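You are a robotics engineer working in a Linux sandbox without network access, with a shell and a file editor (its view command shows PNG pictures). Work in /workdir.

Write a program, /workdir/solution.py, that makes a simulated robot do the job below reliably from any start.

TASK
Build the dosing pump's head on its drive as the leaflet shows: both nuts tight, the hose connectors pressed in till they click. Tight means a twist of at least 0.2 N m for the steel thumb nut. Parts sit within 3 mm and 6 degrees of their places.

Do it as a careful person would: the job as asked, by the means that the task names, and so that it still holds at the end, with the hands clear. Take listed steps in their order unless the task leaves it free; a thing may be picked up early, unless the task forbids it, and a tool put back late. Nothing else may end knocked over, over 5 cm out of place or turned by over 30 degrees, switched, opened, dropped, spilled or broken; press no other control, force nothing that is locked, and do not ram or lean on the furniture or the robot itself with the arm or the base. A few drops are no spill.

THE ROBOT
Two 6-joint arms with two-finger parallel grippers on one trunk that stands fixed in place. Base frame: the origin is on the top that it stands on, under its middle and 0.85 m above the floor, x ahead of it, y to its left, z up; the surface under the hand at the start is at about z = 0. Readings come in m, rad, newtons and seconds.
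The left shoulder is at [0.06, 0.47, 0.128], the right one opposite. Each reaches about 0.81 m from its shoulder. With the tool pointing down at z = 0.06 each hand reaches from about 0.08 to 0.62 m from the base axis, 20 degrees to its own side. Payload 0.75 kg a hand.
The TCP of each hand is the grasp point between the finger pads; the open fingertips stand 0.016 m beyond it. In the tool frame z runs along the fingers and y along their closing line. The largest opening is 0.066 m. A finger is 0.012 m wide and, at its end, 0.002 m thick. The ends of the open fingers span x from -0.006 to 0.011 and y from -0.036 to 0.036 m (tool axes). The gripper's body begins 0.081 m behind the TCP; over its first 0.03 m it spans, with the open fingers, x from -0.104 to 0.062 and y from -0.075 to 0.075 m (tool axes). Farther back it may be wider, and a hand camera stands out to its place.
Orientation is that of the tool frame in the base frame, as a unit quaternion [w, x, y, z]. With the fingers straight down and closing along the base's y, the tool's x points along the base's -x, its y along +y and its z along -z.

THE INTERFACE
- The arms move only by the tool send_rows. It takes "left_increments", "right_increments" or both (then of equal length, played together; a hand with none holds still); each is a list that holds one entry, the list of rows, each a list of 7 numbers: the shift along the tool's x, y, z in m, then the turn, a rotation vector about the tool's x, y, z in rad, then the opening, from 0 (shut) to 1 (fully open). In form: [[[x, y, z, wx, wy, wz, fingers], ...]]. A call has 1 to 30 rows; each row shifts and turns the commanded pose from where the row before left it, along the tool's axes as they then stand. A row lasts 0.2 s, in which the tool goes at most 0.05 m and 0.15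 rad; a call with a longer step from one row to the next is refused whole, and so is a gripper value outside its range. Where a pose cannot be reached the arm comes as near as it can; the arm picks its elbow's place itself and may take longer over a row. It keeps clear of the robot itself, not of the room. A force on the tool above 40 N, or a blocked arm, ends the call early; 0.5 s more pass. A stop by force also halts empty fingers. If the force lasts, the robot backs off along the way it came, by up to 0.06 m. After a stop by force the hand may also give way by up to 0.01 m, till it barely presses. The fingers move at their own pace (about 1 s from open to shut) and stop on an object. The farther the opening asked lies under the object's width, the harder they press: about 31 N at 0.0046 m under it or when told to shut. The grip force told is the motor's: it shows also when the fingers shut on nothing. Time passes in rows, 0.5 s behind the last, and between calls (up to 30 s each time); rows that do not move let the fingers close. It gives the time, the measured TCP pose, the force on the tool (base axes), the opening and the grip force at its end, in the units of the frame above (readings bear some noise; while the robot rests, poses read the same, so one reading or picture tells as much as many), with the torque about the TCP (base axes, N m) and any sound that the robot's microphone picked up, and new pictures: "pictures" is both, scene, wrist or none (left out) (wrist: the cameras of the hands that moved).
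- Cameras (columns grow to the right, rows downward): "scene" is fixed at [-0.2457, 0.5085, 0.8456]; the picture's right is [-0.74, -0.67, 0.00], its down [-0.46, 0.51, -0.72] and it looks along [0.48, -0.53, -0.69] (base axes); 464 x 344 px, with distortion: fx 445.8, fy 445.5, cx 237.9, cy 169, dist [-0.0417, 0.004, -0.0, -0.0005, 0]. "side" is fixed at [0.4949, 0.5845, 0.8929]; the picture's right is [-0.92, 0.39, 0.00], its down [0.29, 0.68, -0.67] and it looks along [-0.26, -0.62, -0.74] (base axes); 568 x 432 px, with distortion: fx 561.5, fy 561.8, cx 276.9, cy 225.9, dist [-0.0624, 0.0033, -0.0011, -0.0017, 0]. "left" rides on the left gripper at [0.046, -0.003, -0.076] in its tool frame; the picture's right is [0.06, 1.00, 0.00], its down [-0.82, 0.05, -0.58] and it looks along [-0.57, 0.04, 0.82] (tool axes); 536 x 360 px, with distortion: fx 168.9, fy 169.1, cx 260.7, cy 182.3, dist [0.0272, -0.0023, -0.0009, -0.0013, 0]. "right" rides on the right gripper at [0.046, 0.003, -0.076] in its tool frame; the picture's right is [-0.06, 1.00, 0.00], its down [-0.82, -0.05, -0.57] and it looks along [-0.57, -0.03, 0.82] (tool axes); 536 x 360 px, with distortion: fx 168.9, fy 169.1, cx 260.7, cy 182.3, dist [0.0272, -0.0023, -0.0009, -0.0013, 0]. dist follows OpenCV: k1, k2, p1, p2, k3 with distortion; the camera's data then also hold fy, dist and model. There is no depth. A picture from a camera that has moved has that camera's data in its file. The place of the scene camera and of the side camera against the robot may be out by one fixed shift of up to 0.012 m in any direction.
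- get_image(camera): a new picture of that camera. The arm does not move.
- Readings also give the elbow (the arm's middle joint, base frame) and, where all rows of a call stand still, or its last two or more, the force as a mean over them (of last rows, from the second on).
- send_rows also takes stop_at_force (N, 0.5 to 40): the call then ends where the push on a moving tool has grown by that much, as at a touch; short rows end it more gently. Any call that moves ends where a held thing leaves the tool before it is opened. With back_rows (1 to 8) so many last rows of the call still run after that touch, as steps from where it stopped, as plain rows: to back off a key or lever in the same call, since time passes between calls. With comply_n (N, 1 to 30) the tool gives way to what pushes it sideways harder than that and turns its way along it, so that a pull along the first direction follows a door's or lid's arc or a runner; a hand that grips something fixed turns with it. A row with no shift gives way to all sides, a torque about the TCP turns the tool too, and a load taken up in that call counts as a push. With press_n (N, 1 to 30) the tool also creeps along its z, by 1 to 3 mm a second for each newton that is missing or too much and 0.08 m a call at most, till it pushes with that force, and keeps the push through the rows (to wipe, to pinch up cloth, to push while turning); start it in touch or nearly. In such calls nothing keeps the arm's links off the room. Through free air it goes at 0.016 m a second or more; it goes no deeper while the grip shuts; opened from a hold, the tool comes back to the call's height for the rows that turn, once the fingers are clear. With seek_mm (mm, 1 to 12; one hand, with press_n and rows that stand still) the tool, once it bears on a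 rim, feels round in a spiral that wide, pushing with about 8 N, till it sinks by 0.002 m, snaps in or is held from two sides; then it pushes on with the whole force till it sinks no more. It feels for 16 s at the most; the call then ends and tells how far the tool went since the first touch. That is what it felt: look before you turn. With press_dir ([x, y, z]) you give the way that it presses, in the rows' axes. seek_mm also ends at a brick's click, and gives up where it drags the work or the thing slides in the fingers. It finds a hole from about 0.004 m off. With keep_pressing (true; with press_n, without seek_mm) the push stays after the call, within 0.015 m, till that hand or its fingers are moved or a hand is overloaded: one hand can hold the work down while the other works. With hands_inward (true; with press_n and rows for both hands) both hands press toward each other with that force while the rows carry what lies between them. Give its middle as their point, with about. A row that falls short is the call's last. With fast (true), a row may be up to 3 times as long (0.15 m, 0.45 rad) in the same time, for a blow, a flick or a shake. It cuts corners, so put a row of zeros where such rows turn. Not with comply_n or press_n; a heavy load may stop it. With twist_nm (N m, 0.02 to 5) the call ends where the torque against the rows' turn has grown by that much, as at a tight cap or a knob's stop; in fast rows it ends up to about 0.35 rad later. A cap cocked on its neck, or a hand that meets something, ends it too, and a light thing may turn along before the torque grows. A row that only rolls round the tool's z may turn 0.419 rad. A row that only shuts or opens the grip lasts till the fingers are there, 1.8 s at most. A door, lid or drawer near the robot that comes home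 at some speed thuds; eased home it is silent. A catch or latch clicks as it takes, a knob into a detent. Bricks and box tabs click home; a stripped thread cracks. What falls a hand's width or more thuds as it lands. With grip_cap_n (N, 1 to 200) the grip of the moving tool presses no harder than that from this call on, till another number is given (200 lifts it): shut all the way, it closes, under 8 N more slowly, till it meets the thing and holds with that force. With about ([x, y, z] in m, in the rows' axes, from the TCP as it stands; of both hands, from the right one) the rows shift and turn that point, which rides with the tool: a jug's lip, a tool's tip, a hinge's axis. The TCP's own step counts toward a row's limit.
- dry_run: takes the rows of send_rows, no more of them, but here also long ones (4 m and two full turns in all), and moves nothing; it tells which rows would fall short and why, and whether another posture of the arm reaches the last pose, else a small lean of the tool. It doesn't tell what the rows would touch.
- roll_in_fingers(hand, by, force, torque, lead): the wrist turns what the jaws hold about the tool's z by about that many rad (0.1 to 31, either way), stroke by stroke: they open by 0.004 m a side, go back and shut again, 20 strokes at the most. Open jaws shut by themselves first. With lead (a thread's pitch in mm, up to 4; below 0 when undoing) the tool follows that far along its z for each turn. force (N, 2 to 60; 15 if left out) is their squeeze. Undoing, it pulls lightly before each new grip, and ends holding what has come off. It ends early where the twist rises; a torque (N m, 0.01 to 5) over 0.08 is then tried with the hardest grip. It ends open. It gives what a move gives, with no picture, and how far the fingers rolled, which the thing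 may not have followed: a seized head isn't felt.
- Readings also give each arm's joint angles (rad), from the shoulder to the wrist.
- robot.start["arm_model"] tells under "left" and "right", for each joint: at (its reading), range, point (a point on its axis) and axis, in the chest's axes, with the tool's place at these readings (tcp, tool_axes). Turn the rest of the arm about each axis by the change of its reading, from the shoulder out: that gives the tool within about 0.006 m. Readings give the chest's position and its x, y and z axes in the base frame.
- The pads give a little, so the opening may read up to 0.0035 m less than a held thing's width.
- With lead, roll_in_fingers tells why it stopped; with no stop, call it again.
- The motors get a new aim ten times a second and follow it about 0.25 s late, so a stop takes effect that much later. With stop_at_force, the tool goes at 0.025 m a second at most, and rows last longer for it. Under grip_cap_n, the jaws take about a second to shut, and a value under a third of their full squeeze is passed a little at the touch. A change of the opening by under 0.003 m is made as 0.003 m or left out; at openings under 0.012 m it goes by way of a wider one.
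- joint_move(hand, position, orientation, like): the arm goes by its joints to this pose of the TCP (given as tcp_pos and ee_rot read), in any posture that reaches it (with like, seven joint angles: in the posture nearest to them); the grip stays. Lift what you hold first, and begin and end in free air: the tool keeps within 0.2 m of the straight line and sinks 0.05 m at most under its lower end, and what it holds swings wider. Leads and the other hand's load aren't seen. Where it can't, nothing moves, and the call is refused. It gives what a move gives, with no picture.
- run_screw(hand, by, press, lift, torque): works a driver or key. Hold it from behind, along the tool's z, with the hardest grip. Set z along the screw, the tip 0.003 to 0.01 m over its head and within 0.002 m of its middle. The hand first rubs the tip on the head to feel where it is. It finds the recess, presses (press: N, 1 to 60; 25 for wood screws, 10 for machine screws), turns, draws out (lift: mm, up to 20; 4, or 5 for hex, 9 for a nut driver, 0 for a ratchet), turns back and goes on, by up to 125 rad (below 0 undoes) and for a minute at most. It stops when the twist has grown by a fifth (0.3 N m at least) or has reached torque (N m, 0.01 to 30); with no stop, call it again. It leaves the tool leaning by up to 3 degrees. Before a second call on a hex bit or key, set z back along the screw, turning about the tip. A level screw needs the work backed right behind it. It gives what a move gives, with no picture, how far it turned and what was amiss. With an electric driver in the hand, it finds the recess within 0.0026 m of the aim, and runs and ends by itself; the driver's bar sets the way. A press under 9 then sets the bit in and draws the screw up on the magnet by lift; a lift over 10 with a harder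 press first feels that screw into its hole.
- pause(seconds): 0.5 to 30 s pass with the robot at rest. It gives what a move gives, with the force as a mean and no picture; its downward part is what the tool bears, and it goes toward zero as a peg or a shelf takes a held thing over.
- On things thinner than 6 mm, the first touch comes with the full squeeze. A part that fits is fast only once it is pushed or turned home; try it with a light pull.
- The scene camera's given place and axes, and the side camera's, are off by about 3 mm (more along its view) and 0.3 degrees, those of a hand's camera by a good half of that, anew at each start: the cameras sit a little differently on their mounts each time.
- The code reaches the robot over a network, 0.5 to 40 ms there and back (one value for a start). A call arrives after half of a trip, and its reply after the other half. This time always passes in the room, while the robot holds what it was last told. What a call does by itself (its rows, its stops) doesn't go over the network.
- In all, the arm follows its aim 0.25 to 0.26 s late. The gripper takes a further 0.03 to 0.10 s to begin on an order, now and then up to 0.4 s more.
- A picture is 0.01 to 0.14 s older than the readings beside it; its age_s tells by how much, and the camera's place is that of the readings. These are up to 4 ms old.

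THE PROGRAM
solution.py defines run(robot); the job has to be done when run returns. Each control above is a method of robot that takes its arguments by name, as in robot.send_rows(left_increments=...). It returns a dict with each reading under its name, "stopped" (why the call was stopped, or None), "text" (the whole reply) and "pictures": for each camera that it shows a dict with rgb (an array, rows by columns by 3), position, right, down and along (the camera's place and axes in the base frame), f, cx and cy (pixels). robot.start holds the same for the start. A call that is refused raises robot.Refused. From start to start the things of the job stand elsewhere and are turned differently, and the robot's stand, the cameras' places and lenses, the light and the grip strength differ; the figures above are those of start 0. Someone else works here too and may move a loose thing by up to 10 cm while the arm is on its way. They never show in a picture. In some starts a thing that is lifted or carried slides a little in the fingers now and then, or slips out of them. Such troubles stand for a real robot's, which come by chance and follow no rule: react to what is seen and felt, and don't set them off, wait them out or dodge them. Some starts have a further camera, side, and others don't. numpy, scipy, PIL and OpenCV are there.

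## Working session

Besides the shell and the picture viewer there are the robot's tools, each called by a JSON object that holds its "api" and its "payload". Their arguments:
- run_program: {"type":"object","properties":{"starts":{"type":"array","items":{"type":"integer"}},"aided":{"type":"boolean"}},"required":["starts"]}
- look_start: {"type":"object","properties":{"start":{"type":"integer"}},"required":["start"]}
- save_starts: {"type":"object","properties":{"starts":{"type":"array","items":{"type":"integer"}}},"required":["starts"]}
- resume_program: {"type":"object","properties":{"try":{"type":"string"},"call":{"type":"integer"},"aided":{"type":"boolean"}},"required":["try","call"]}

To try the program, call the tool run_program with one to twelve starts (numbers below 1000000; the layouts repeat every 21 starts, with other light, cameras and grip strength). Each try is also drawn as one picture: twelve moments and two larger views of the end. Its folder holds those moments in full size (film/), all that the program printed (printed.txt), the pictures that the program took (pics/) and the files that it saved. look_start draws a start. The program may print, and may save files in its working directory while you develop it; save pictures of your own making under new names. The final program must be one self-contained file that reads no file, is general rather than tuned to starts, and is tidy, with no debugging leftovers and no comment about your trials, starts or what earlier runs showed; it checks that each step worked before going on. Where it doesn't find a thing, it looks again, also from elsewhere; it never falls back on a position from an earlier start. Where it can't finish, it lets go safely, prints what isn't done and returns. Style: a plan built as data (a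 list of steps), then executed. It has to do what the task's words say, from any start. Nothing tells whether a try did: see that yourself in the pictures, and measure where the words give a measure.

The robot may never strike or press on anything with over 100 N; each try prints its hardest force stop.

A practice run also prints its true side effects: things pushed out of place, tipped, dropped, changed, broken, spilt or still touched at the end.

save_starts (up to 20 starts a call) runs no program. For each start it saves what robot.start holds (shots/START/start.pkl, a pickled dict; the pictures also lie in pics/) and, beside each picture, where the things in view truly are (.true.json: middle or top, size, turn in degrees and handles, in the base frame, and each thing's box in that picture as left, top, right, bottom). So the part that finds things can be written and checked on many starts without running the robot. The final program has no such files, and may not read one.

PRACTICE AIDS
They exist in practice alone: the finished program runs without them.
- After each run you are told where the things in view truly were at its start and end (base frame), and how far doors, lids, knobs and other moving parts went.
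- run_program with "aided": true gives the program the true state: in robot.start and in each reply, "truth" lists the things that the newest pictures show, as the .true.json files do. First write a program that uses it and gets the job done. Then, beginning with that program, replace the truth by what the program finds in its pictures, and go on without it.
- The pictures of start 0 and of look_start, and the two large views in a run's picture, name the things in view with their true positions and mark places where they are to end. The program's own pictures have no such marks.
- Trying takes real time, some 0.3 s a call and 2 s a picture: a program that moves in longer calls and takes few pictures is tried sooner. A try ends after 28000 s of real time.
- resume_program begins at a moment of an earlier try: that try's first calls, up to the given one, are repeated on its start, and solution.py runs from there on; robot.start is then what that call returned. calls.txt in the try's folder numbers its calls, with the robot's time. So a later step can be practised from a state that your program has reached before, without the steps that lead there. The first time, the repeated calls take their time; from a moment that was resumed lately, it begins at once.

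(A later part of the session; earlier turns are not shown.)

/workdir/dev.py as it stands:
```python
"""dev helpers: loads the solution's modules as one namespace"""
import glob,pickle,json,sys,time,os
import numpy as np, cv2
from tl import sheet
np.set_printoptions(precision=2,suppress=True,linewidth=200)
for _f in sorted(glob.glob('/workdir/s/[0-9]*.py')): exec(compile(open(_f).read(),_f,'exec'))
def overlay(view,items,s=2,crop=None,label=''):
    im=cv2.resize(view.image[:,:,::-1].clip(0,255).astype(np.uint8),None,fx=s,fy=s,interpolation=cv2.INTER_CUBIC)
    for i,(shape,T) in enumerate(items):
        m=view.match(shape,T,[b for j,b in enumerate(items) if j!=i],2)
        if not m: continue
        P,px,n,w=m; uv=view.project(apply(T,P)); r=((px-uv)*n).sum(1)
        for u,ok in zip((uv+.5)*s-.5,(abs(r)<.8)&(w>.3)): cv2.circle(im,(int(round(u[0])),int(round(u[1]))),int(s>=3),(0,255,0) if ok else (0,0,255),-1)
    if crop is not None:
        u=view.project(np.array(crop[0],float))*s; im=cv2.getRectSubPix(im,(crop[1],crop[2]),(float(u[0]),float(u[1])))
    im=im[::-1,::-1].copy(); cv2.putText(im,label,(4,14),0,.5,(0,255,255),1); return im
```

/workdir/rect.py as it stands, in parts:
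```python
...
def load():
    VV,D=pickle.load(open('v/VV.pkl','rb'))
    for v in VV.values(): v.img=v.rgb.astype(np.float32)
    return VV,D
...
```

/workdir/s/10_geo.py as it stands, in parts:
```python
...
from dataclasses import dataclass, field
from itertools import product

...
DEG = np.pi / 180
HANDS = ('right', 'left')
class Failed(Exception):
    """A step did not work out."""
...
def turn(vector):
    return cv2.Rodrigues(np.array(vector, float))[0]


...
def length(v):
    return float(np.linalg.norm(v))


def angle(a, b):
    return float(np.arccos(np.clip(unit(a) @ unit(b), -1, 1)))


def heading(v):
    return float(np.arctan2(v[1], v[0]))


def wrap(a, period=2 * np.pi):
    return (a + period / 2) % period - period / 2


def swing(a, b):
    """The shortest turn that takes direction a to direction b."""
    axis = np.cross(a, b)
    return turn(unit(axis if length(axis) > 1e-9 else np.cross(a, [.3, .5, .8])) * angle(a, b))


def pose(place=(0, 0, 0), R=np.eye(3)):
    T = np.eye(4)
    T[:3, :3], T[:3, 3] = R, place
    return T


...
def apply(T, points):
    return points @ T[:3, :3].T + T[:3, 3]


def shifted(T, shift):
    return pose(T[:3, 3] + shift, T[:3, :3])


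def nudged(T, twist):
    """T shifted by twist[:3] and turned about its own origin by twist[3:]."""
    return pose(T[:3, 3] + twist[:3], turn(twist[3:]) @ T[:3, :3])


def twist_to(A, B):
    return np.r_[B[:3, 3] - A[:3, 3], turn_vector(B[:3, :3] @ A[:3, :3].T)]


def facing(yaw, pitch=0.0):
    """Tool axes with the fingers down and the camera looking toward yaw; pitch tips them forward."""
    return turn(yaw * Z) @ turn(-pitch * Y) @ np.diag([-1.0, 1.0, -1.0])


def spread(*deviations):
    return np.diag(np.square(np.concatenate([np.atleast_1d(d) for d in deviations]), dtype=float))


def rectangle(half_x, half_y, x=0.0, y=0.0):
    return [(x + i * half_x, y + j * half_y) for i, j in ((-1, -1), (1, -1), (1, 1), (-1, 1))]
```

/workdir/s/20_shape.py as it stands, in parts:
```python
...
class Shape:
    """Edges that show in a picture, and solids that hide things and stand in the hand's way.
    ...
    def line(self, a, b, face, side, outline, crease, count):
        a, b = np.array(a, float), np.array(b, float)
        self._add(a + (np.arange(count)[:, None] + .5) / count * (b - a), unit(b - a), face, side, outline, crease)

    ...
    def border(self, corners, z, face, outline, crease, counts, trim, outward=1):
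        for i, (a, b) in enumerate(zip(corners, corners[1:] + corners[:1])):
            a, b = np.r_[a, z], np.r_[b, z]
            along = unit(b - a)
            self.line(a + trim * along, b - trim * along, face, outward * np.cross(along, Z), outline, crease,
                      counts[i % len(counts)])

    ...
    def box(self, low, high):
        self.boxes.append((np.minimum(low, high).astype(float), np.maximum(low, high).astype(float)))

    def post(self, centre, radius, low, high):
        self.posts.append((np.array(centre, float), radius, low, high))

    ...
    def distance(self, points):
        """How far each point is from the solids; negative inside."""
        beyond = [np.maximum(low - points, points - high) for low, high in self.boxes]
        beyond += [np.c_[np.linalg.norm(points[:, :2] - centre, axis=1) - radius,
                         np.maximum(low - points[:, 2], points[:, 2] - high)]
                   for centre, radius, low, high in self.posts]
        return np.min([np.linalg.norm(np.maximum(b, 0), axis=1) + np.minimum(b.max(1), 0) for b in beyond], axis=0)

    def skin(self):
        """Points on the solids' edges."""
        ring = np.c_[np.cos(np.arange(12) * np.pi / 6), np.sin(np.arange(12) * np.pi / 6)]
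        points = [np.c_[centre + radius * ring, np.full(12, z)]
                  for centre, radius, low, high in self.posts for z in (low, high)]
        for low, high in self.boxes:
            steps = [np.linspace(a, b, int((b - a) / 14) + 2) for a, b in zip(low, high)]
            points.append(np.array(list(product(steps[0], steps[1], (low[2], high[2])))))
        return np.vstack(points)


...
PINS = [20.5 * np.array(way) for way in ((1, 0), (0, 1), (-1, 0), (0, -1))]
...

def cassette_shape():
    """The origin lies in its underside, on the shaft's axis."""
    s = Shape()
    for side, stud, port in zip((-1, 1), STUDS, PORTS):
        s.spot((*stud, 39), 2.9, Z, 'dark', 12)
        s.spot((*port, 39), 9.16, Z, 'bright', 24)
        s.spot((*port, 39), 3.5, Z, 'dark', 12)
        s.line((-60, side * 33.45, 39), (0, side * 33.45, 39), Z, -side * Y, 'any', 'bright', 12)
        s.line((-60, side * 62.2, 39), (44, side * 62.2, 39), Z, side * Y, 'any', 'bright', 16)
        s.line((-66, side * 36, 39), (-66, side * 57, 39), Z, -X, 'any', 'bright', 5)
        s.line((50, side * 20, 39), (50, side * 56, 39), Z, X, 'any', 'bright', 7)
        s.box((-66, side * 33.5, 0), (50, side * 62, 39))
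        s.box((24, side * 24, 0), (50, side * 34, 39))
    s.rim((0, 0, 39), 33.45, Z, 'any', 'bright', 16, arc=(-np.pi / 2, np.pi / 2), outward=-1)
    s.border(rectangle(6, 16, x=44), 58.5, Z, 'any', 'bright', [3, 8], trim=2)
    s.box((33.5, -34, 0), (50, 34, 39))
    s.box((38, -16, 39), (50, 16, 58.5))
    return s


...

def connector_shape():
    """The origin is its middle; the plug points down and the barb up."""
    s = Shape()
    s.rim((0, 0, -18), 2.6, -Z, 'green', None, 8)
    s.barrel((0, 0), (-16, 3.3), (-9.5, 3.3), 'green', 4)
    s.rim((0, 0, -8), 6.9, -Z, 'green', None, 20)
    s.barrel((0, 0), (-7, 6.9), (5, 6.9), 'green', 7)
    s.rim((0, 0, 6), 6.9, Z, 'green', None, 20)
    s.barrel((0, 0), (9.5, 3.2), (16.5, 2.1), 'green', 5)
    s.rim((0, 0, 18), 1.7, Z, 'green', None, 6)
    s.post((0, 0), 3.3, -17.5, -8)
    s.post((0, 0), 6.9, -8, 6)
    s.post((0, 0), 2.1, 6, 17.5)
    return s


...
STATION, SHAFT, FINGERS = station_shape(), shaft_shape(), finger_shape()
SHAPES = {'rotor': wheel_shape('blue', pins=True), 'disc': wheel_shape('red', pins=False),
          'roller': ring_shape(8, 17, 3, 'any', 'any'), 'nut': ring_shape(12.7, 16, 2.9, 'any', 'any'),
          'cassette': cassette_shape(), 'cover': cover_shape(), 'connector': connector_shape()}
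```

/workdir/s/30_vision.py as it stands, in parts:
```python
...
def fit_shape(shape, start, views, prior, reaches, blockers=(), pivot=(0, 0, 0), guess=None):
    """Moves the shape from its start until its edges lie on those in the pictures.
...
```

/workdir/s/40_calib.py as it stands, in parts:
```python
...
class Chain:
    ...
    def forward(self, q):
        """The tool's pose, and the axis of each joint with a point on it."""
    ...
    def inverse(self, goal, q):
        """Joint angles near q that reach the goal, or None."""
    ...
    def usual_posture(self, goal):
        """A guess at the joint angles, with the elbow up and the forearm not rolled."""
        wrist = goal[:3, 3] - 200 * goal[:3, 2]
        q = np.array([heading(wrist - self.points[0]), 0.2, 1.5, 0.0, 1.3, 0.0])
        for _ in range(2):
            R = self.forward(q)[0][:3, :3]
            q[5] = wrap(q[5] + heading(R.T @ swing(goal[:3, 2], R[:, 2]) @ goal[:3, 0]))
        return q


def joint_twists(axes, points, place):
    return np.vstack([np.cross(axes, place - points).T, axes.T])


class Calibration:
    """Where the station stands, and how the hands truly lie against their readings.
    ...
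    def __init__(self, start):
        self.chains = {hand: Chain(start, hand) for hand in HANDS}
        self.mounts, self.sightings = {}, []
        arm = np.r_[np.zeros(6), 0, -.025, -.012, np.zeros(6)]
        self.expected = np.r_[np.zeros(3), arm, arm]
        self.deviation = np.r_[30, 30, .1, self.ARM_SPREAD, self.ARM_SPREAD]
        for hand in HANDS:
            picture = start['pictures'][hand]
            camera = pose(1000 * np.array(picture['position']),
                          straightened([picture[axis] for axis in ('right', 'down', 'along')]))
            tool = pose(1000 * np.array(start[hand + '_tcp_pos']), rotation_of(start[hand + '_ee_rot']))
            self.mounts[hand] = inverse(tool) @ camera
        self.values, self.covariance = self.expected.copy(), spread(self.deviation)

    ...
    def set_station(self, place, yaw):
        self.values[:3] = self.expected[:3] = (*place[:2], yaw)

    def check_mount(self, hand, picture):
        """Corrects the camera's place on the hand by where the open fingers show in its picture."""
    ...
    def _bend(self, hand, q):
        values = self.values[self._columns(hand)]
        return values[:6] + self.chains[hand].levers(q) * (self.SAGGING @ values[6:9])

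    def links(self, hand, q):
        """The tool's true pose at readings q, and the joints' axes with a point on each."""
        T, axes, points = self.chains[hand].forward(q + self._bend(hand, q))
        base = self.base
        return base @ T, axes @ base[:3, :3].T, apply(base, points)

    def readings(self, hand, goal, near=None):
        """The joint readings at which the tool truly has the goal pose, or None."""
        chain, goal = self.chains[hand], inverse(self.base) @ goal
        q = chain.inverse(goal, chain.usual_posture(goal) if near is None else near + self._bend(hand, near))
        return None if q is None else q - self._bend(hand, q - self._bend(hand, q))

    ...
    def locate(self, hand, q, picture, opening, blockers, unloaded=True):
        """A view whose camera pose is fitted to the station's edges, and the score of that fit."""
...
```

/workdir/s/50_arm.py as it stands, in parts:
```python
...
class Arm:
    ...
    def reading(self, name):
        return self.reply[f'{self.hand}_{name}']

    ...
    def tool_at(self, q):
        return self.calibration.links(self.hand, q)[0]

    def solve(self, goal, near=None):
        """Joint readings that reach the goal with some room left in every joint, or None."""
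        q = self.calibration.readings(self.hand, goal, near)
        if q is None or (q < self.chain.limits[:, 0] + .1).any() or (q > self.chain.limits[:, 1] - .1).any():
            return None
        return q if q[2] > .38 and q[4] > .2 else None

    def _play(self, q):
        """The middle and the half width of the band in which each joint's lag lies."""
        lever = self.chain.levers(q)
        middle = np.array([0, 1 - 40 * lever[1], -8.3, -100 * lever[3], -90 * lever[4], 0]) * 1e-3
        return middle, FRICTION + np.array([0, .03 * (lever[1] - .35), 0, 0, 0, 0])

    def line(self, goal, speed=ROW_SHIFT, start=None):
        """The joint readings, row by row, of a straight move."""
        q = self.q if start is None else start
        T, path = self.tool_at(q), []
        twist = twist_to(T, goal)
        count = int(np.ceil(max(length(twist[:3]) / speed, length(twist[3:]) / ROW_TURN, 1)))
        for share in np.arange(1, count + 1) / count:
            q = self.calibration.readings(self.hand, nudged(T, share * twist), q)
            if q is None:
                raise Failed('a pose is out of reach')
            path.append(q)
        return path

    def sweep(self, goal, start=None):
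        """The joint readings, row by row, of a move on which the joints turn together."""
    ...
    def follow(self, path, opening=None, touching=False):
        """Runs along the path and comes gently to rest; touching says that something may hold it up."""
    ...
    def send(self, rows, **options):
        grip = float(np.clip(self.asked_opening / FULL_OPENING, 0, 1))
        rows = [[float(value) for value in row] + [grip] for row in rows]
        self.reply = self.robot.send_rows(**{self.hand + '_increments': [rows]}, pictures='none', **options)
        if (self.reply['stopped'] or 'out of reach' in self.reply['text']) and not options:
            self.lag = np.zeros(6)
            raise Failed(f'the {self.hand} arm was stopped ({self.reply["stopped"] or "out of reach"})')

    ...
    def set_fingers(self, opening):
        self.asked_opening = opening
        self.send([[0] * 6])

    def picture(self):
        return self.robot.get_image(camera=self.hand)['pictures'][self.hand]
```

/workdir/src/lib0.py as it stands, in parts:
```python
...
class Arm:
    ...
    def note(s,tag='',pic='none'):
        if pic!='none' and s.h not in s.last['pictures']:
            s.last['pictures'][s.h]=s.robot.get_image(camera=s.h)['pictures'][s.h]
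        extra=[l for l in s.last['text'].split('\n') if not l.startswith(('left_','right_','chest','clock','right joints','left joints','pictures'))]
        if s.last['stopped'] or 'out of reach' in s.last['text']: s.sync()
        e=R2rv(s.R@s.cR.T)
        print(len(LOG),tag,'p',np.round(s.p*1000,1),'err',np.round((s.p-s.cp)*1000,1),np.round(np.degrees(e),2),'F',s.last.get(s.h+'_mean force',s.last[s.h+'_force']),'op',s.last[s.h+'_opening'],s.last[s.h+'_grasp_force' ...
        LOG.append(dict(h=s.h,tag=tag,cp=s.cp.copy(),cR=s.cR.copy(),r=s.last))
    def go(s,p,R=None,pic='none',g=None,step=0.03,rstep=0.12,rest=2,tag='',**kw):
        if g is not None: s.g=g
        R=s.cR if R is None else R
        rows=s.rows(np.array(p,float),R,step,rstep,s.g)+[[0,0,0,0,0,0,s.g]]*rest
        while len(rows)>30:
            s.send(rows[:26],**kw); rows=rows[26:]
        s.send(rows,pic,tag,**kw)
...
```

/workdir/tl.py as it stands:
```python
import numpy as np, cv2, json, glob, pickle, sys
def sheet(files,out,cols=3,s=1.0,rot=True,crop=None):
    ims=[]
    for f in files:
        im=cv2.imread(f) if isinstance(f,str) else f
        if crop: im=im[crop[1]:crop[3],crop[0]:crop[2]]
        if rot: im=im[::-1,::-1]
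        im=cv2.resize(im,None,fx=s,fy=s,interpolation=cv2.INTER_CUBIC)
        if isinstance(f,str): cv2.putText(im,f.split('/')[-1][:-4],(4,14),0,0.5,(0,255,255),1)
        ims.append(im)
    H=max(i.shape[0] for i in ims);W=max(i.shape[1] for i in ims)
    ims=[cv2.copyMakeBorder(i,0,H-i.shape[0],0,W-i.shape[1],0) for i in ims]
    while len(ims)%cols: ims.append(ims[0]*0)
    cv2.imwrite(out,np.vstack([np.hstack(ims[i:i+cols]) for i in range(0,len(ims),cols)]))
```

View /workdir/v/a.png

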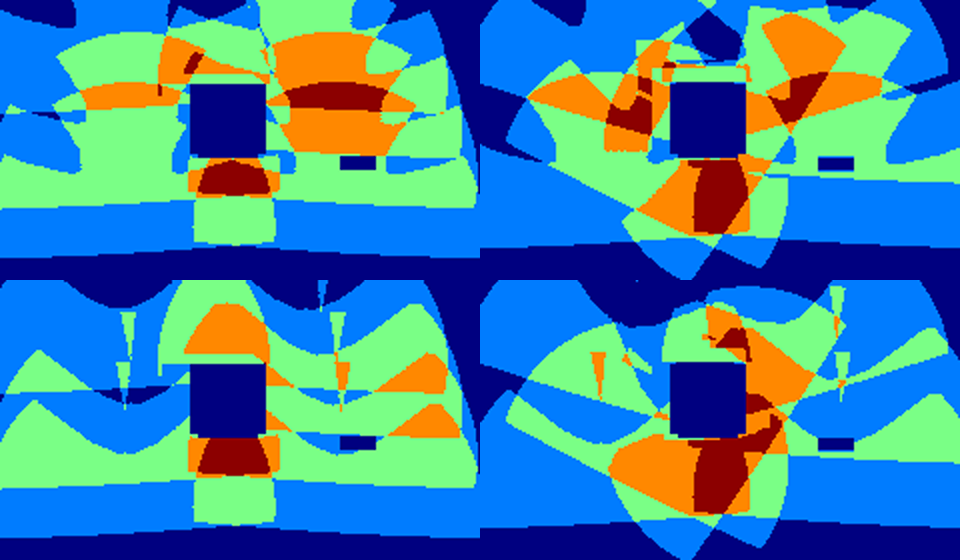

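```bash
cd /workdir; cat > t1.py <<'E'
from dev import *
st=pickle.load(open('shots/0/start.pkl','rb'))
cal=Calibration(st); cal.set_station((325,-78),0)
c=cal.chains['left']
T=pose((350,110,215),facing(0,0)); q=c.usual_posture(T); print(q)
for i in range(14):
    T1,a,p=c.forward(q); m=twist_to(T1,T); st_=np.linalg.solve(joint_twists(a,p,T1[:3,3]),m); q=q+st_/max(1,abs(st_).max()/.5); print(m[:3],m[3:]*1e3,q)
E
python t1.py | head -9
```

```text
[-0.89  0.2   1.5   0.    1.3   2.68]
[  11.73 -705.36   41.15] [-151.89 -122.65 2703.48] [-0.74 -0.03  1.8  -0.05  1.23  3.18]
[  22.22 -618.44   43.19] [-142.66 -114.08 2365.51] [-0.56 -0.19  1.97 -0.09  1.25  3.68]
[  29.22 -543.9    41.25] [-133.35 -108.25 2062.59] [-0.34 -0.29  2.05 -0.13  1.31  4.18]
[  34.33 -476.08   37.15] [-124.24 -103.81 1786.72] [-0.09 -0.34  2.08 -0.14  1.39  4.68]
[  38.03 -410.92   31.88] [-114.33  -99.61 1529.57] [ 0.16 -0.33  2.05 -0.13  1.46  5.18]
[  40.7  -344.39   26.36] [-102.06  -94.93 1279.03] [ 0.41 -0.26  1.97 -0.09  1.51  5.68]
[  42.36 -272.27   21.43] [ -85.42  -88.35 1018.2 ] [ 0.62 -0.13  1.82 -0.04  1.54  6.18]
[  41.73 -190.85   17.67] [-61.76 -77.2  728.14] [0.79 0.06 1.59 0.01 1.55 6.68]
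```

```bash
cd /workdir/s && python - <<'E'
s=open('40_calib.py').read()
a=s.index("        q = np.array([heading(wrist"); b=s.index("def joint_twists")
s=s[:a]+'''        q = np.array([heading(wrist - self.points[0]) * np.sign(self.axes[0, 2]), 0.2, 1.5, 0.0, 1.3, 0.0])
        T, axes, _ = self.forward(q)
        R = T[:3, :3]
        q[5] = heading(R.T @ swing(goal[:3, 2], R[:, 2]) @ goal[:3, 0]) * np.sign(axes[5] @ R[:, 2])
        return q


'''+s[b:]
open('40_calib.py','w').write(s)
E
cd ..; cat > t1.py <<'E'
from dev import *
for n in (0,1,11):
  st=pickle.load(open(f'shots/{n}/start.pkl','rb'))
  cal=Calibration(st); cal.set_station((325,-78),0)
  print(n,cal.chains['left'].axes.round(1).tolist(),cal.chains['left'].zero,st['left_tcp_pos'],st['left_ee_rot'],st['left_opening'],st['right_tcp_pos'],st['right_opening'])
class R: start=st
rng=np.random.default_rng(0); bad=0;t=time.time()
for h in HANDS:
  a=Arm(R,h,cal); c=a.chain; cnt=0
  for i in range(1500):
    q=np.array([rng.uniform(-1.6,1.6),rng.uniform(-.8,1),rng.uniform(.5,2.4),rng.uniform(-1.2,1.2),rng.uniform(.3,2.1),rng.uniform(-2.9,2.9)])
    T=a.tool_at(q)
    if T[2,2]>-.6 or not 0<T[2,3]<300: continue
    cnt+=1; q1=a.solve(T)
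    if q1 is None or abs(q1-q).max()>.01:
        bad+=1
        if bad<8: print(h,q,q1)
  print(h,cnt,bad,time.time()-t)
E
python t1.py
```

```text
0 [[0.0, 0.0, -1.0], [0.0, 1.0, 0.0], [0.0, 1.0, 0.0], [-1.0, 0.0, 0.1], [0.0, 1.0, 0.0], [0.0, -0.0, 1.0]] [ 0.   -0.07  1.73 -0.    1.49 -0.  ] [0.3955, 0.4699, 0.2035] [-0.007, 0.002, 1.0, 0.001] 0.0659 [0.3953, -0.4694, 0.2033] 0.0659
1 [[0.0, 0.0, -1.0], [0.9, 0.4, 0.0], [0.9, 0.4, 0.0], [-0.4, 0.8, -0.5], [0.9, 0.4, -0.0], [0.0, -0.0, 1.0]] [1.11 0.82 0.21 0.   2.13 1.11] [0.2881, 0.0093, 0.2441] [-0.003, 0.003, 1.0, 0.006] 0.066 [0.396, -0.4692, 0.2358] 0.066
11 [[0.0, 0.0, -1.0], [0.9, 0.4, 0.0], [0.9, 0.4, 0.0], [-0.4, 0.8, -0.4], [0.9, 0.4, -0.0], [0.0, -0.0, 1.0]] [1.11 0.72 0.41 0.   2.03 1.1 ] [0.2883, 0.0146, 0.2446] [-0.004, 0.003, 1.0, 0.008] 0.066 [0.3958, -0.471, 0.2404] 0.066
right [1.54 0.47 1.87 1.14 0.63 2.31] None
right [ 0.07  0.48  1.48 -0.81  0.45 -2.7 ] None
right 386 2 0.7761647701263428
left [-0.24  0.67  1.38  0.58  1.14  2.9 ] None
left [-0.03 -0.06  2.1   0.82  1.04  2.81] None
left [ 0.3  -0.05  2.13 -0.99  1.26 -2.76] None
left [-0.85  0.14  2.38  1.02  0.81  2.53] None
left [-0.12  0.62  1.48 -0.92  1.16 -2.89] None
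left 375 8 1.5023434162139893
```

```bash
cd /workdir/s && python - <<'E'
s=open('40_calib.py').read()
s=s.replace("""        return None if q is None else q - self._bend(hand, q - self._bend(hand, q))""","""        if q is None:
            return None
        if near is None:
            q[5] = wrap(q[5])
        return q - self._bend(hand, q - self._bend(hand, q))""")
open('40_calib.py','w').write(s)
E
cat > 60_plan.py <<'E'


# ---------------------------------------------------------------------------------- planning

FINGER_END, PAD_MIDDLE, PAD_HALF_WIDTH = 18.0, 1.0, 6.0     # in the tool frame
APPROACH = 32.0                 # the straight stretch before a grip


@dataclass(eq=False)
class Part:
    kind: str
    T: np.ndarray
    mounted: bool = False

    @property
    def shape(self):
        return SHAPES[self.kind]

    @property
    def body(self):
        return self.shape, self.T

    @property
    def place(self):
        return self.T[:3, 3]

    @property
    def tilt(self):
        return angle(self.T[:3, 2], Z)


@dataclass(frozen=True)
class Handle:
    """Where a kind of part is held."""
    centre: tuple       # in the part's frame
    width: float
    dip: float          # how far the fingers' ends may reach below the centre
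    play: float         # room beside each finger as it comes down
    yaws: tuple         # of the tool about the part's axis, in degrees
    tilts: tuple        # of the tool about its closing line, in degrees


ANY_YAW = tuple(range(0, 360, 15))
HANDLES = {'rotor': Handle((0, 0, 0), 56, 3, 5, ANY_YAW, (0, 12, -12, 24, -24)),
           'disc': Handle((0, 0, 0), 56, 3, 5, ANY_YAW, (0, 12, -12, 24, -24)),
           'roller': Handle((0, 0, 0), 16, 5, 4.5, ANY_YAW, (0, 15, -15, 30, -30, 45, -42)),
           'nut': Handle((0, 0, 0), 25.4, 4.5, 4.5, ANY_YAW, (0, 15, -15, 30, -30, 45, -42)),
           'cassette': Handle((44, 0, 49), 12, 7, 6, (90, 270), (0, 12, -12, 22, -22, 28, -28, 35, -35)),
           'cover': Handle((0, 0, 16), 16, 8, 6, ANY_YAW, (0, 12, -12, 22, -22, 30, -30)),
           'connector': Handle((0, 0, 0), 13.8, 5.3, 4.5, (0, 180), (42, -42, 48, -48, 45, -45))}
ROUND = ('roller', 'nut', 'connector')


def hand_points(opening):
    """Points on the hand in the tool frame, and the room that each of them needs."""
    def block(low, high, step):
        grid = np.array(list(product(*(np.linspace(a, b, int((b - a) / step) + 2) for a, b in zip(low, high)))))
        return grid[(np.isclose(grid, low) | np.isclose(grid, high)).any(1)]

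    finger = []
    for back in (0, 4, 8, 13, 18, 24, 31, 39, 47, 55, 63, 74, 86):
        share = min(back / 63, 1)
        finger.append(block((-5 - 23 * share, opening / 2 + 8 * share, FINGER_END - back),
                            (7 + 25 * share, opening / 2 + 3 + 29 * share, FINGER_END - back), 4 + 6 * share))
    finger = np.unique(np.vstack(finger), axis=0)
    points = np.vstack([finger, finger * [1, -1, 1],
                        block((-25, -75, -106), (25, 75, -81), 14),         # rail
                        block((25, -14, -100), (62, 14, -66), 12),          # camera
                        block((-104, -22, -145), (-25, 22, -98), 16),       # bracket
                        block((-35, -32, -215), (35, 32, -106), 24)])       # motors
    return points, np.interp(FINGER_END - points[:, 2], (0, 20, 100), (.8, 2, 5))


def room_shape():
    """The furniture round the work, in the base frame."""
    s = Shape()
    s.box((-300, -1200, -100), (1200, 1200, 0))             # table
    s.box((228, -1000, 0), (590, -535, 170))                # instrument
    s.box((130, 335, 0), (620, 600, 115))                   # glassware
    s.box((440, 335, 0), (620, 600, 185))
    s.post((0, 0), 52, 0, 600)                              # pole
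    for y in (-470, 470):                                   # the arms' feet
        s.post((60, y), 110, 0, 20)
        s.post((60, y), 68, 0, 180)
    return s


def leaflet_shape():
    """The leaning sheet: x runs along its foot, y up the sheet and z out of its face."""
    s = Shape()
    s.border(rectangle(210, 148.5, y=148.5), 0, Z, None, 'bright', [30, 20], trim=6, outward=1e-3)
    s.box((-214, -4, -100), (214, 300, 4))
    return s


ROOM, LEAFLET = room_shape(), leaflet_shape()


def clearance(arm, q, opening, bodies, load=None):
    """The least room to spare between the bodies and the arm at readings q, with its load's points."""
    tool, _, joints = arm.calibration.links(arm.hand, q)
    points, needed = HAND_POINTS(round(opening))
    if load is not None:
        points, needed = np.vstack([points, load]), np.r_[needed, np.zeros(len(load))]
    points = np.vstack([apply(tool, points), np.linspace(joints[2], joints[4], 8)])
    needed = np.r_[needed, np.full(8, 45)]
    least = 60.0
    for shape, T in bodies:
        local = apply(inverse(T), points)
        near = ((local > shape.low - 60) & (local < shape.high + 60)).all(1)
        if near.any():
            least = min(least, (shape.distance(local[near]) - needed[near]).min())
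    return least


@dataclass
class Transfer:
    """A way to carry a part to a goal in one grip."""
    arm: Arm
    grip: np.ndarray        # the tool's pose in the part's frame
    opening: float
    goal: np.ndarray        # the part's pose at the end
    cost: float


def grips(part, tilts):
    """Poses of the tool in the part's frame, with the opening to come down with and a cost."""
    handle = HANDLES[part.kind]
    ends = (np.eye(3), turn(np.pi * Y)) if part.kind in ('roller', 'nut') and part.tilt > 1.2 else (np.eye(3),)
    for end, yaw, tilt in product(ends, handle.yaws, tilts):
        R = end @ facing(yaw * DEG, tilt * DEG)
        axes = part.T[:3, :3] @ R
        lean = angle(axes[:, 2], -Z)
        if lean < 52 * DEG and abs(axes[2, 1]) < (.35 if part.tilt < .4 else .1):
            slant = min(lean, abs(tilt) * DEG) if part.tilt < .4 else lean
            beyond = (handle.dip - PAD_HALF_WIDTH * np.sin(slant)) / np.cos(slant)
            pinch = [PAD_MIDDLE * (part.kind != 'nut'), 0, FINGER_END - beyond]
            yield pose(handle.centre - R @ pinch, R), handle.width + 2 * handle.play, abs(tilt) / 20


def posture_cost(arm, q):
    """Grows as the arm nears a stretched elbow, a straight wrist or the end of the wrist's roll."""
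    return 8 * max(.7 - q[2], 0) + 4 * max(.6 - q[4], 0) + 3 * max(abs(q[5]) - 2.3, 0) + .2 * abs(q[5]) + .3 * abs(q[3])


def stance_cost(arm, tool, away, opening, bodies):
    """The cost of taking up the tool pose from a place that is shifted by away; None if it can't be."""
    q = arm.solve(tool)
    outer = None if q is None else arm.solve(shifted(tool, away), q)
    if outer is None:
        return None
    room = clearance(arm, q, opening, bodies)
    if room < 0:
        return None
    room = min(room + 4, clearance(arm, (q + outer) / 2, opening, bodies), clearance(arm, outer, opening, bodies))
    upright = [body for body in bodies if body[0] is not ROOM and body[0] is not STATION]
    room = min(room + 3, clearance(arm, q, opening, upright))
    return None if room < 0 else max(posture_cost(arm, q), posture_cost(arm, outer)) + 12 / (2 + room)


def plan_transfer(arms, part, goals, rise, bodies, tilts):
    """The cheapest way to take the part to one of the goals, coming down on it from rise above."""
    best, known = None, {}
    for (grip, opening, cost), arm in product(sorted(grips(part, tilts), key=lambda g: g[2]), arms):
        if best and cost >= best.cost:
            break
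        pick = part.T @ grip
        taking = stance_cost(arm, pick, -APPROACH * pick[:3, 2], opening, bodies)
        if taking is None or best and cost + taking >= best.cost:
            continue
        for goal in goals:
            put = goal @ grip
            if put[2, 2] > -np.cos(52 * DEG):
                continue
            key = (arm.hand, *np.round(put[:3, 3]), *np.round(put[:3, :3].ravel(), 2))
            if key not in known:
                known[key] = stance_cost(arm, put, rise * Z, HANDLES[part.kind].width + 6, bodies)
            if known[key] is not None:
                total = cost + taking + known[key] + .4 * length(twist_to(pick, put)[3:])
                if not best or total < best.cost:
                    best = Transfer(arm, grip, opening, goal, total)
    return best


def plan_travel(arm, start, goal, opening, bodies, load):
    """A path between two postures that goes as high as it must to keep clear."""
    def raised(q, height):
        while arm.tool_at(q)[2, 3] < height and q[1] > -1.2:
            q = q - [0, .04, 0, 0, -.03 * (q[4] < 1.9), 0]
        return q

    def room(path):
        dense = [a + share * (b - a) for a, b in zip([start] + path, path) for share in (.5, 1)]
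        return min(clearance(arm, q, opening, bodies, load) for q in dense)

    wanted = min(16, *(clearance(arm, q, opening, bodies, load) - 2 for q in (start, goal)))
    options = []
    for height in (0, 90, 130, 170, 210, 250, 300):
        up, over = raised(start, height), raised(goal, height)
        path = [q for a, b in ((start, up), (up, over), (over, goal)) if a is not b for q in arm.sweep(b, a)]
        options.append((room(path), path))
        if options[-1][0] >= wanted:
            return path
    spare, path = max(options, key=lambda option: option[0])
    if spare < min(wanted, 2):
        raise Failed('there is no clear way for the hand')
    return path
E
python - <<'E'
s=open('/workdir/s/60_plan.py').read()
s=s.replace("def hand_points(opening):","@cache\ndef hand_points(opening):").replace("HAND_POINTS(","hand_points(").replace("(local > shape.low - 60) & (local < shape.high + 60)","(local > shape.bounds[0] - 60) & (local < shape.bounds[1] + 60)")
open('/workdir/s/60_plan.py','w').write(s)
s=open('/workdir/s/10_geo.py').read()
s=s.replace("from itertools","from functools import cache, cached_property\nfrom itertools")
open('/workdir/s/10_geo.py','w').write(s)
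s=open('/workdir/s/20_shape.py').read()
s=s.replace("    def skin(self):","""    @cached_property
    def bounds(self):
        return self.skin.min(0), self.skin.max(0)

    @cached_property
    def skin(self):""").replace("int((b - a) / 14) + 2) for a, b in zip(low, high)]\n            points","min(int((b - a) / 14) + 2, 12)) for a, b in zip(low, high)]\n            points")
open('/workdir/s/20_shape.py','w').write(s)
E
mkdir -p ../x; cat > ../x/harness.py <<'E'


# ---- development harness
import pickle, time, os, sys, traceback
np.set_printoptions(precision=2, suppress=True, linewidth=200)
LOG=[]
def dbg(*a): print('[%d %.0f]'%(len(LOG),CLOCK[0]),*[round(x,2) if isinstance(x,float) else x for x in a],flush=True)
CLOCK=[0]
class Logged:
    def __init__(s,robot): s._r=robot; s.start=robot.start; s.Refused=robot.Refused; s.truth=robot.start.get('truth')
    def __getattr__(s,name):
        def call(**k):
            t=time.time(); r=getattr(s._r,name)(**k); CLOCK[0]=r.get('clock',CLOCK[0])
            c=dict(r); c['pictures']={n:{**p,'rgb':cv2.imencode('.png',p['rgb'])[1]} for n,p in r.get('pictures',{}).items()}
            LOG.append((name,k,c,time.time()-t)); return r
        return call
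def extra(r): return ' | '.join(l for l in r['text'].split('\n') if l and not l.startswith(('left_','right_','chest','clock','right joints','left joints','pictures','truth')))
def save_state(job,name):
    robots=[(a,a.robot,a.reply) for a in job.arms.values()]
    for a,_,r in robots: a.robot=None; a.reply={k:v for k,v in r.items() if k!='pictures'}
    d={k:v for k,v in job.__dict__.items() if k not in('robot','views')}
    import io
    class P(pickle.Pickler):
        def persistent_id(s,o):
            if isinstance(o,type) and o.__name__ in('Arm','Part','Calibration','Chain','Transfer'): return o.__name__
    with open(f'state_{name}.pkl','wb') as f: P(f).dump(d)
    for a,rb,r in robots: a.robot=rb; a.reply=r
    dbg('== state',name,'call',len(LOG)+OFFSET[0])
OFFSET=[0]
def load_state(job,path):
    class U(pickle.Unpickler):
        def persistent_load(s,p): return globals()[p]
    job.__dict__.update(U(open(path,'rb')).load())
    for a in job.arms.values(): a.robot=job.robot; a.reply=job.robot.start
def run(robot):
    r=Logged(robot); t=time.time()
    try: main(r)
    except Exception: traceback.print_exc(file=sys.stdout)
    finally:
        pickle.dump((r.start,LOG),open('log.pkl','wb')); print('real',round(time.time()-t),'in calls',round(sum(l[3] for l in LOG)),'pictures',sum(l[0]=='get_image' for l in LOG),round(sum(l[3] for l in LOG if l[0]=='get_image')))
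E
cat > ../x/exp1.py <<'E'


class Job:
    def __init__(self, robot):
        self.robot = robot
        self.calibration = Calibration(robot.start)
        self.arms = {hand: Arm(robot, hand, self.calibration) for hand in HANDS}
        self.parts, self.held, self.in_hand = [], None, None
        self.leaflet = None

    def bodies(self, *but):
        return [(ROOM, self.calibration.base), (STATION, np.eye(4)), (LEAFLET, self.leaflet)] + [p.body for p in self.parts if p not in but]

    def look(self, arm):
        if self.held: self.held.T = arm.tool @ self.in_hand
        blockers = [p.body for p in self.parts]
        view, score = self.calibration.locate(arm.hand, arm.q, arm.picture(), arm.opening, blockers, unloaded=self.held is None)
        view.tool = view.T @ inverse(self.calibration.mount(arm.hand))
        view.score = score
        return view

    def track(self, part, view, prior, reaches=(6, 4, 2.5, 1.5)):
        return fit_shape(part.shape, part.T, [view], prior, reaches, [(STATION, np.eye(4))] + [p.body for p in self.parts if p is not part])

    def travel(self, arm, goal, opening=None, then=None):
        load = None if self.held is None else apply(self.in_hand, self.held.shape.skin)
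        q = arm.solve(goal)
        wide = max(arm.opening, opening or 0)
        path = plan_travel(arm, arm.q, q, wide, self.bodies(self.held), load)
        if then is not None: path += arm.line(then, 15, q)
        arm.follow(path, opening)

    def pick(self, part, goals, rise, hands=HANDS, tilts=None):
        t=time.process_time()
        plan = plan_transfer([self.arms[h] for h in hands], part, goals, rise, self.bodies(part), tilts or HANDLES[part.kind].tilts)
        arm = plan.arm; grip = part.T @ plan.grip
        dbg('plan', part.kind, arm.hand, 'cost', plan.cost, 'q', arm.solve(grip), arm.solve(plan.goal @ plan.grip), round(time.process_time()-t,1))
        self.travel(arm, shifted(grip, -APPROACH * grip[:3, 2]), plan.opening)
        view = self.look(arm)
        fit = self.track(part, view, spread([4, 4, .5], [.02, .02, .1]), (10, 6, 4, 2.5, 1.5))
        e = twist_to(part.T, fit.T); dbg('hover', view.score, 'fit', fit.score, fit.count, e[:3], e[3:] / DEG); part.T = fit.T
        arm.go(part.T @ plan.grip, 15)
        for k in range(3):
            view = self.look(arm)
            fit = self.track(part, view, spread([1, 1, .3], [.01, .01, .03]), (3, 2, 1.5)); part.T = fit.T
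            e = twist_to(view.tool, part.T @ plan.grip); dbg('down', view.score, 'fit', fit.score, fit.count, 'err', e[:3], e[3:] / DEG)
            if length(e[:3]) < 1.5: break
            arm.go(nudged(arm.tool, e))
        arm.set_fingers(0)
        self.held, self.in_hand = part, inverse(view.tool) @ part.T
        dbg('grip', arm.opening, arm.reading('grasp_force'))
        self.centre_load(plan)
        arm.go(shifted(arm.tool, 35 * Z), 15)
        self.see_load(arm, 'lifted')
        return plan

    def centre_load(self, plan):
        c = apply(self.in_hand, np.array(HANDLES[self.held.kind].centre, float))
        self.in_hand = shifted(self.in_hand, -c[1] * Y)

    def see_load(self, arm, tag):
        view = self.look(arm); part = self.held; part.T = view.tool @ self.in_hand
        R = np.kron(np.eye(2), view.tool[:3, :3])
        fit = fit_shape(part.shape, part.T, [view], R @ spread([1.5, .5, 1], [.03, .06, .05]) @ R.T, (5, 3, 2, 1.5), [(STATION, np.eye(4))] + [p.body for p in self.parts if p is not part], HANDLES[part.kind].centre)
        new = inverse(view.tool) @ fit.T; e = twist_to(self.in_hand, new); d = twist_to(arm.tool, view.tool)
        dbg(tag, 'st', view.score, 'fit', fit.score, fit.count, 'slip', e[:3], e[3:] / DEG, 'vis-read', d[:3], 'at', fit.T[:3, 3], 'tilt', angle(fit.T[:3,2],Z)/DEG)
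        self.in_hand, part.T = new, fit.T
        return view

    def put(self, plan, depth, seek=True, off=(0,0,0)):
        arm, part = plan.arm, self.held
        over = shifted(plan.goal, (depth + 4) * Z + off)
        self.travel(arm, shifted(over, 20 * Z) @ inverse(self.in_hand), then=over @ inverse(self.in_hand))
        for k in range(4):
            self.see_load(arm, 'over')
            if part.kind in ROUND: over = pose(over[:3, 3], swing(part.T[:3, 2], Z) @ part.T[:3, :3])
            e = twist_to(part.T, over); dbg('   err', e[:3], e[3:] / DEG)
            if length(e[:2]) < .6 and length(e[3:]) < 1.2 * DEG: break
            arm.go(over @ inverse(part.T) @ arm.tool)
        return over

    def lower(self, arm, goal, speed=8):
        arm.go(goal @ inverse(self.held.T) @ arm.tool, speed, touching=True)
        dbg('lowered F', arm.reading('force'), 'lag', arm.lag * 1e3)
        self.see_load(arm, 'low'); e = twist_to(self.held.T, goal); dbg('   left', e[:3], e[3:] / DEG)
        return e[2]

    def seek(self, arm, n=10, mm=3):
        arm.send([[0] * 6] * 2, press_n=n, seek_mm=mm, press_dir=list(map(float, -arm.tool[2, :3])))
        dbg('seek', extra(arm.reply)); arm.lag = arm._play(arm.q)[0]
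        self.see_load(arm, 'sought')

    def release(self, arm):
        part = self.held; part.mounted = True
        arm.set_fingers(min(HANDLES[part.kind].width + 8, 66)); self.held = None
        arm.go(shifted(arm.tool, 45 * Z), 15)
        view = self.look(arm); fit = self.track(part, view, spread([1, 1, 3], [.02, .02, .05])); part.T = fit.T
        dbg('released', fit.score, part.place, 'tilt', part.tilt / DEG, 'yaw', heading(part.T[:3, 0]) / DEG)

    def mount(self, part, goals, depth, hands=HANDS):
        plan = self.pick(part, goals, depth + 24, hands); arm = plan.arm
        over = self.put(plan, depth)
        seat = pose(plan.goal[:3, 3], over[:3, :3])
        left = self.lower(arm, shifted(seat, max(depth - 8, 0) * Z))
        if left < -3: self.seek(arm)
        self.lower(arm, seat)
        self.release(arm)


def from_truth(job, things):
    B = job.calibration.base; out = []
    for t in things:
        kind = {'pump rotor': 'rotor', 'rotor disc': 'disc', 'pump roller': 'roller', 'steel thumb nut': 'nut', 'tube cassette': 'cassette', 'pump cover': 'cover', 'hose connector': 'connector'}.get(t['name'])
        if not kind: continue
        c = np.array(t['centre']) * 1000; foot = t['foot_top_z'][0] * 1000; yaw = t['yaw'] * DEG; R = turn(yaw * Z)
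        if kind in ('rotor', 'disc'): c[2] = foot + 4.4
        if kind in ('cassette', 'cover'): c[2] = foot; R = turn((yaw + np.pi / 2) * Z)
        if kind == 'cassette': c += 8 * R[:, 0]
        if kind == 'connector': R = R @ turn(np.pi / 2 * Y)
        if not any(p.kind == kind and length(p.place - apply(B, c)) < 5 for p in out): out.append(Part(kind, B @ pose(c, R)))
    return out

def yaws(place, n, first=0.0): return [pose(place, turn((first + 2 * np.pi * k / n) * Z)) for k in range(n)]
def begin(job, robot):
    cal = job.calibration; truth = robot.start['truth']; truth = truth['things'] if isinstance(truth, dict) else truth
    d = [t for t in truth if t['name'] == 'pump drive'][0]; yaw = (d['yaw'] + 90) * DEG
    cal.set_station(np.array(d['centre']) * 1000 + 5 * turn(yaw * Z)[:, 0], yaw)
    for h in HANDS: cal.check_mount(h, robot.start['pictures'][h])
    job.parts = from_truth(job, truth)
    job.leaflet = cal.base @ pose((455, -30, 0), turn(27 * DEG * Y) @ np.array([[0, 0, -1], [-1, 0, 0], [0, 1, 0.]]))
    for h, x, y, yw in [('left', 230, 60, -30), ('left', 330, 220, -20), ('right', 350, -260, 20), ('right', 300, -120, 60)]:
        arm = job.arms[h]; job.travel(arm, cal.base @ pose((x, y, 215), facing(yw * DEG))); view = job.look(arm); dbg('survey', view.score)
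    fit = fit_shape(SHAFT, np.eye(4), [view], spread([.3, .3, .1], [1e-3, 1e-3, .3]), (3, 2, 1.5)); dbg('shaft', fit.score, fit.count, heading(fit.T[:3, 0]) / DEG)
    return heading(fit.T[:3, 0])
def get(job, kind): return min((p for p in job.parts if p.kind == kind and not p.mounted), key=lambda p: length(p.place))
E
cat > ../x/m1.py <<'E'
def main(robot):
    job = Job(robot); shaft = begin(job, robot)
    rotor = get(job, 'rotor'); job.mount(rotor, yaws((0, 0, 75.4), 4, 0), 38, ['right']); save_state(job, 'rotor')
    for pin in PINS:
        p = apply(rotor.T, np.r_[pin, 0]); job.mount(get(job, 'roller'), yaws((*p[:2], 88.3), 24), 25.2, ['right'])
    save_state(job, 'rollers')
    job.mount(get(job, 'disc'), yaws((0, 0, 101.2), 4, heading(rotor.T[:3, 0])), 12.2, ['right']); save_state(job, 'disc')
E
cd ..; cat > t1.py <<'E'
from dev import *
exec(open('x/harness.py').read()); exec(open('x/exp1.py').read())
st=pickle.load(open('shots/0/start.pkl','rb')); st['truth']=sum((json.load(open(f))['things'] for f in glob.glob('shots/0/pics/*.true.json')),[])
class R: start=st
job=Job(R); Job.travel0=Job.travel; Job.travel=lambda *a,**k: (_ for _ in ()).throw(StopIteration)
try: begin(job,R)
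except Exception as e: pass
for kind,goals,rise in (('rotor',yaws((0,0,75.4),4),62),('roller',yaws((20.5,0,88.3),24),50),('disc',yaws((0,0,101.2),4),36),('cassette',yaws((0,0,70),1),80),('cover',yaws((0,0,109),2),41),('nut',yaws((0,49,121),24),37),('connector',yaws((-52,46,117),24),34)):
  for part in [p for p in job.parts if p.kind==kind]:
    t=time.time(); plan=plan_transfer(list(job.arms.values()),part,goals,rise,job.bodies(part),HANDLES[kind].tilts)
    if plan is None: print(kind,part.place,None,time.time()-t); continue
    a=plan.arm; g=part.T@plan.grip; q0=a.solve(shifted(g,-32*g[:3,2])); q1=a.solve(shifted(plan.goal@plan.grip,rise*Z)); t1=time.time()
    path=plan_travel(a,q0,q1,30,job.bodies(part),apply(inverse(plan.grip),part.shape.skin))
    print(kind,part.place,a.hand,round(plan.cost,1),q0,q1,len(path),round(t1-t,1),round(time.time()-t1,1))
E
python t1.py
```

```text
rotor [  41.  -142.    12.4] right 2.8 [ 0.66  0.25  1.84 -0.    1.07 -0.12] [ 0.96  0.39  1.29 -0.    1.47 -0.61] 10 1.7 0.2
roller [-27. 116.  17.] right 4.4 [ 1.12  0.8   0.89 -0.    1.46 -0.38] [0.92 0.44 1.22 0.   1.49 0.92] 16 1.6 0.3
roller [ 57. 103.  17.] right 4.7 [ 0.98  1.02  0.47 -0.    1.66 -0.43] [0.92 0.44 1.22 0.   1.49 0.92] 13 1.5 0.1
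roller [ 159. -218.    9.] right 3.3 [ 0.37  0.44  1.54 -0.    1.16 -1.37] [0.92 0.44 1.22 0.   1.49 0.92] 16 2.1 0.2
roller [ 160. -183.    9.] right 4.8 [ 0.31  0.44  1.57  0.29  1.09 -1.48] [ 1.02  0.33  1.41 -0.23  1.28  1.07] 16 1.6 0.2
disc [  63.  -252.    12.4] right 1.9 [ 0.38  0.14  1.99 -0.    1.02 -0.06] [ 0.96  0.39  1.29 -0.    1.47 -0.09] 11 1.9 0.2
cassette [ 35. 200.   8.] right 3.5 [ 0.91  0.84  0.82  0.42  1.03 -0.8 ] [ 0.7   0.17  1.54  0.52  1.08 -1.04] 7 0.3 0.1
cover [-151.  236.    0.] left 5.1 [ 1.57  0.19  2.05 -0.56  1.13  2.13] [ 1.    0.73  0.71  0.39  1.35 -0.86] 21 1.4 0.4
nut [-129.   98.   16.] right 1.7 [1.29 0.58 1.29 0.   1.28 0.1 ] [ 1.02  0.56  0.95 -0.    1.64 -0.03] 6 2.3 0.1
nut [ -46. -186.   16.] right 1.7 [ 0.73 -0.04  2.21 -0.    0.97 -0.06] [1.02 0.56 0.95 0.   1.64 0.23] 9 1.9 0.1
connector [ -54. -111.   15.] right 5.5 [0.37 0.1  2.35 1.05 0.95 0.9 ] [ 1.37  0.75  0.84 -0.69  1.96  2.02] 20 1.1 0.4
connector [ -63. -376.    7.] None 0.024752378463745117
```

```bash
cd /workdir; cat s/[0-9]*.py x/harness.py x/exp1.py x/m1.py > solution.py
```

```text
(no output)
```

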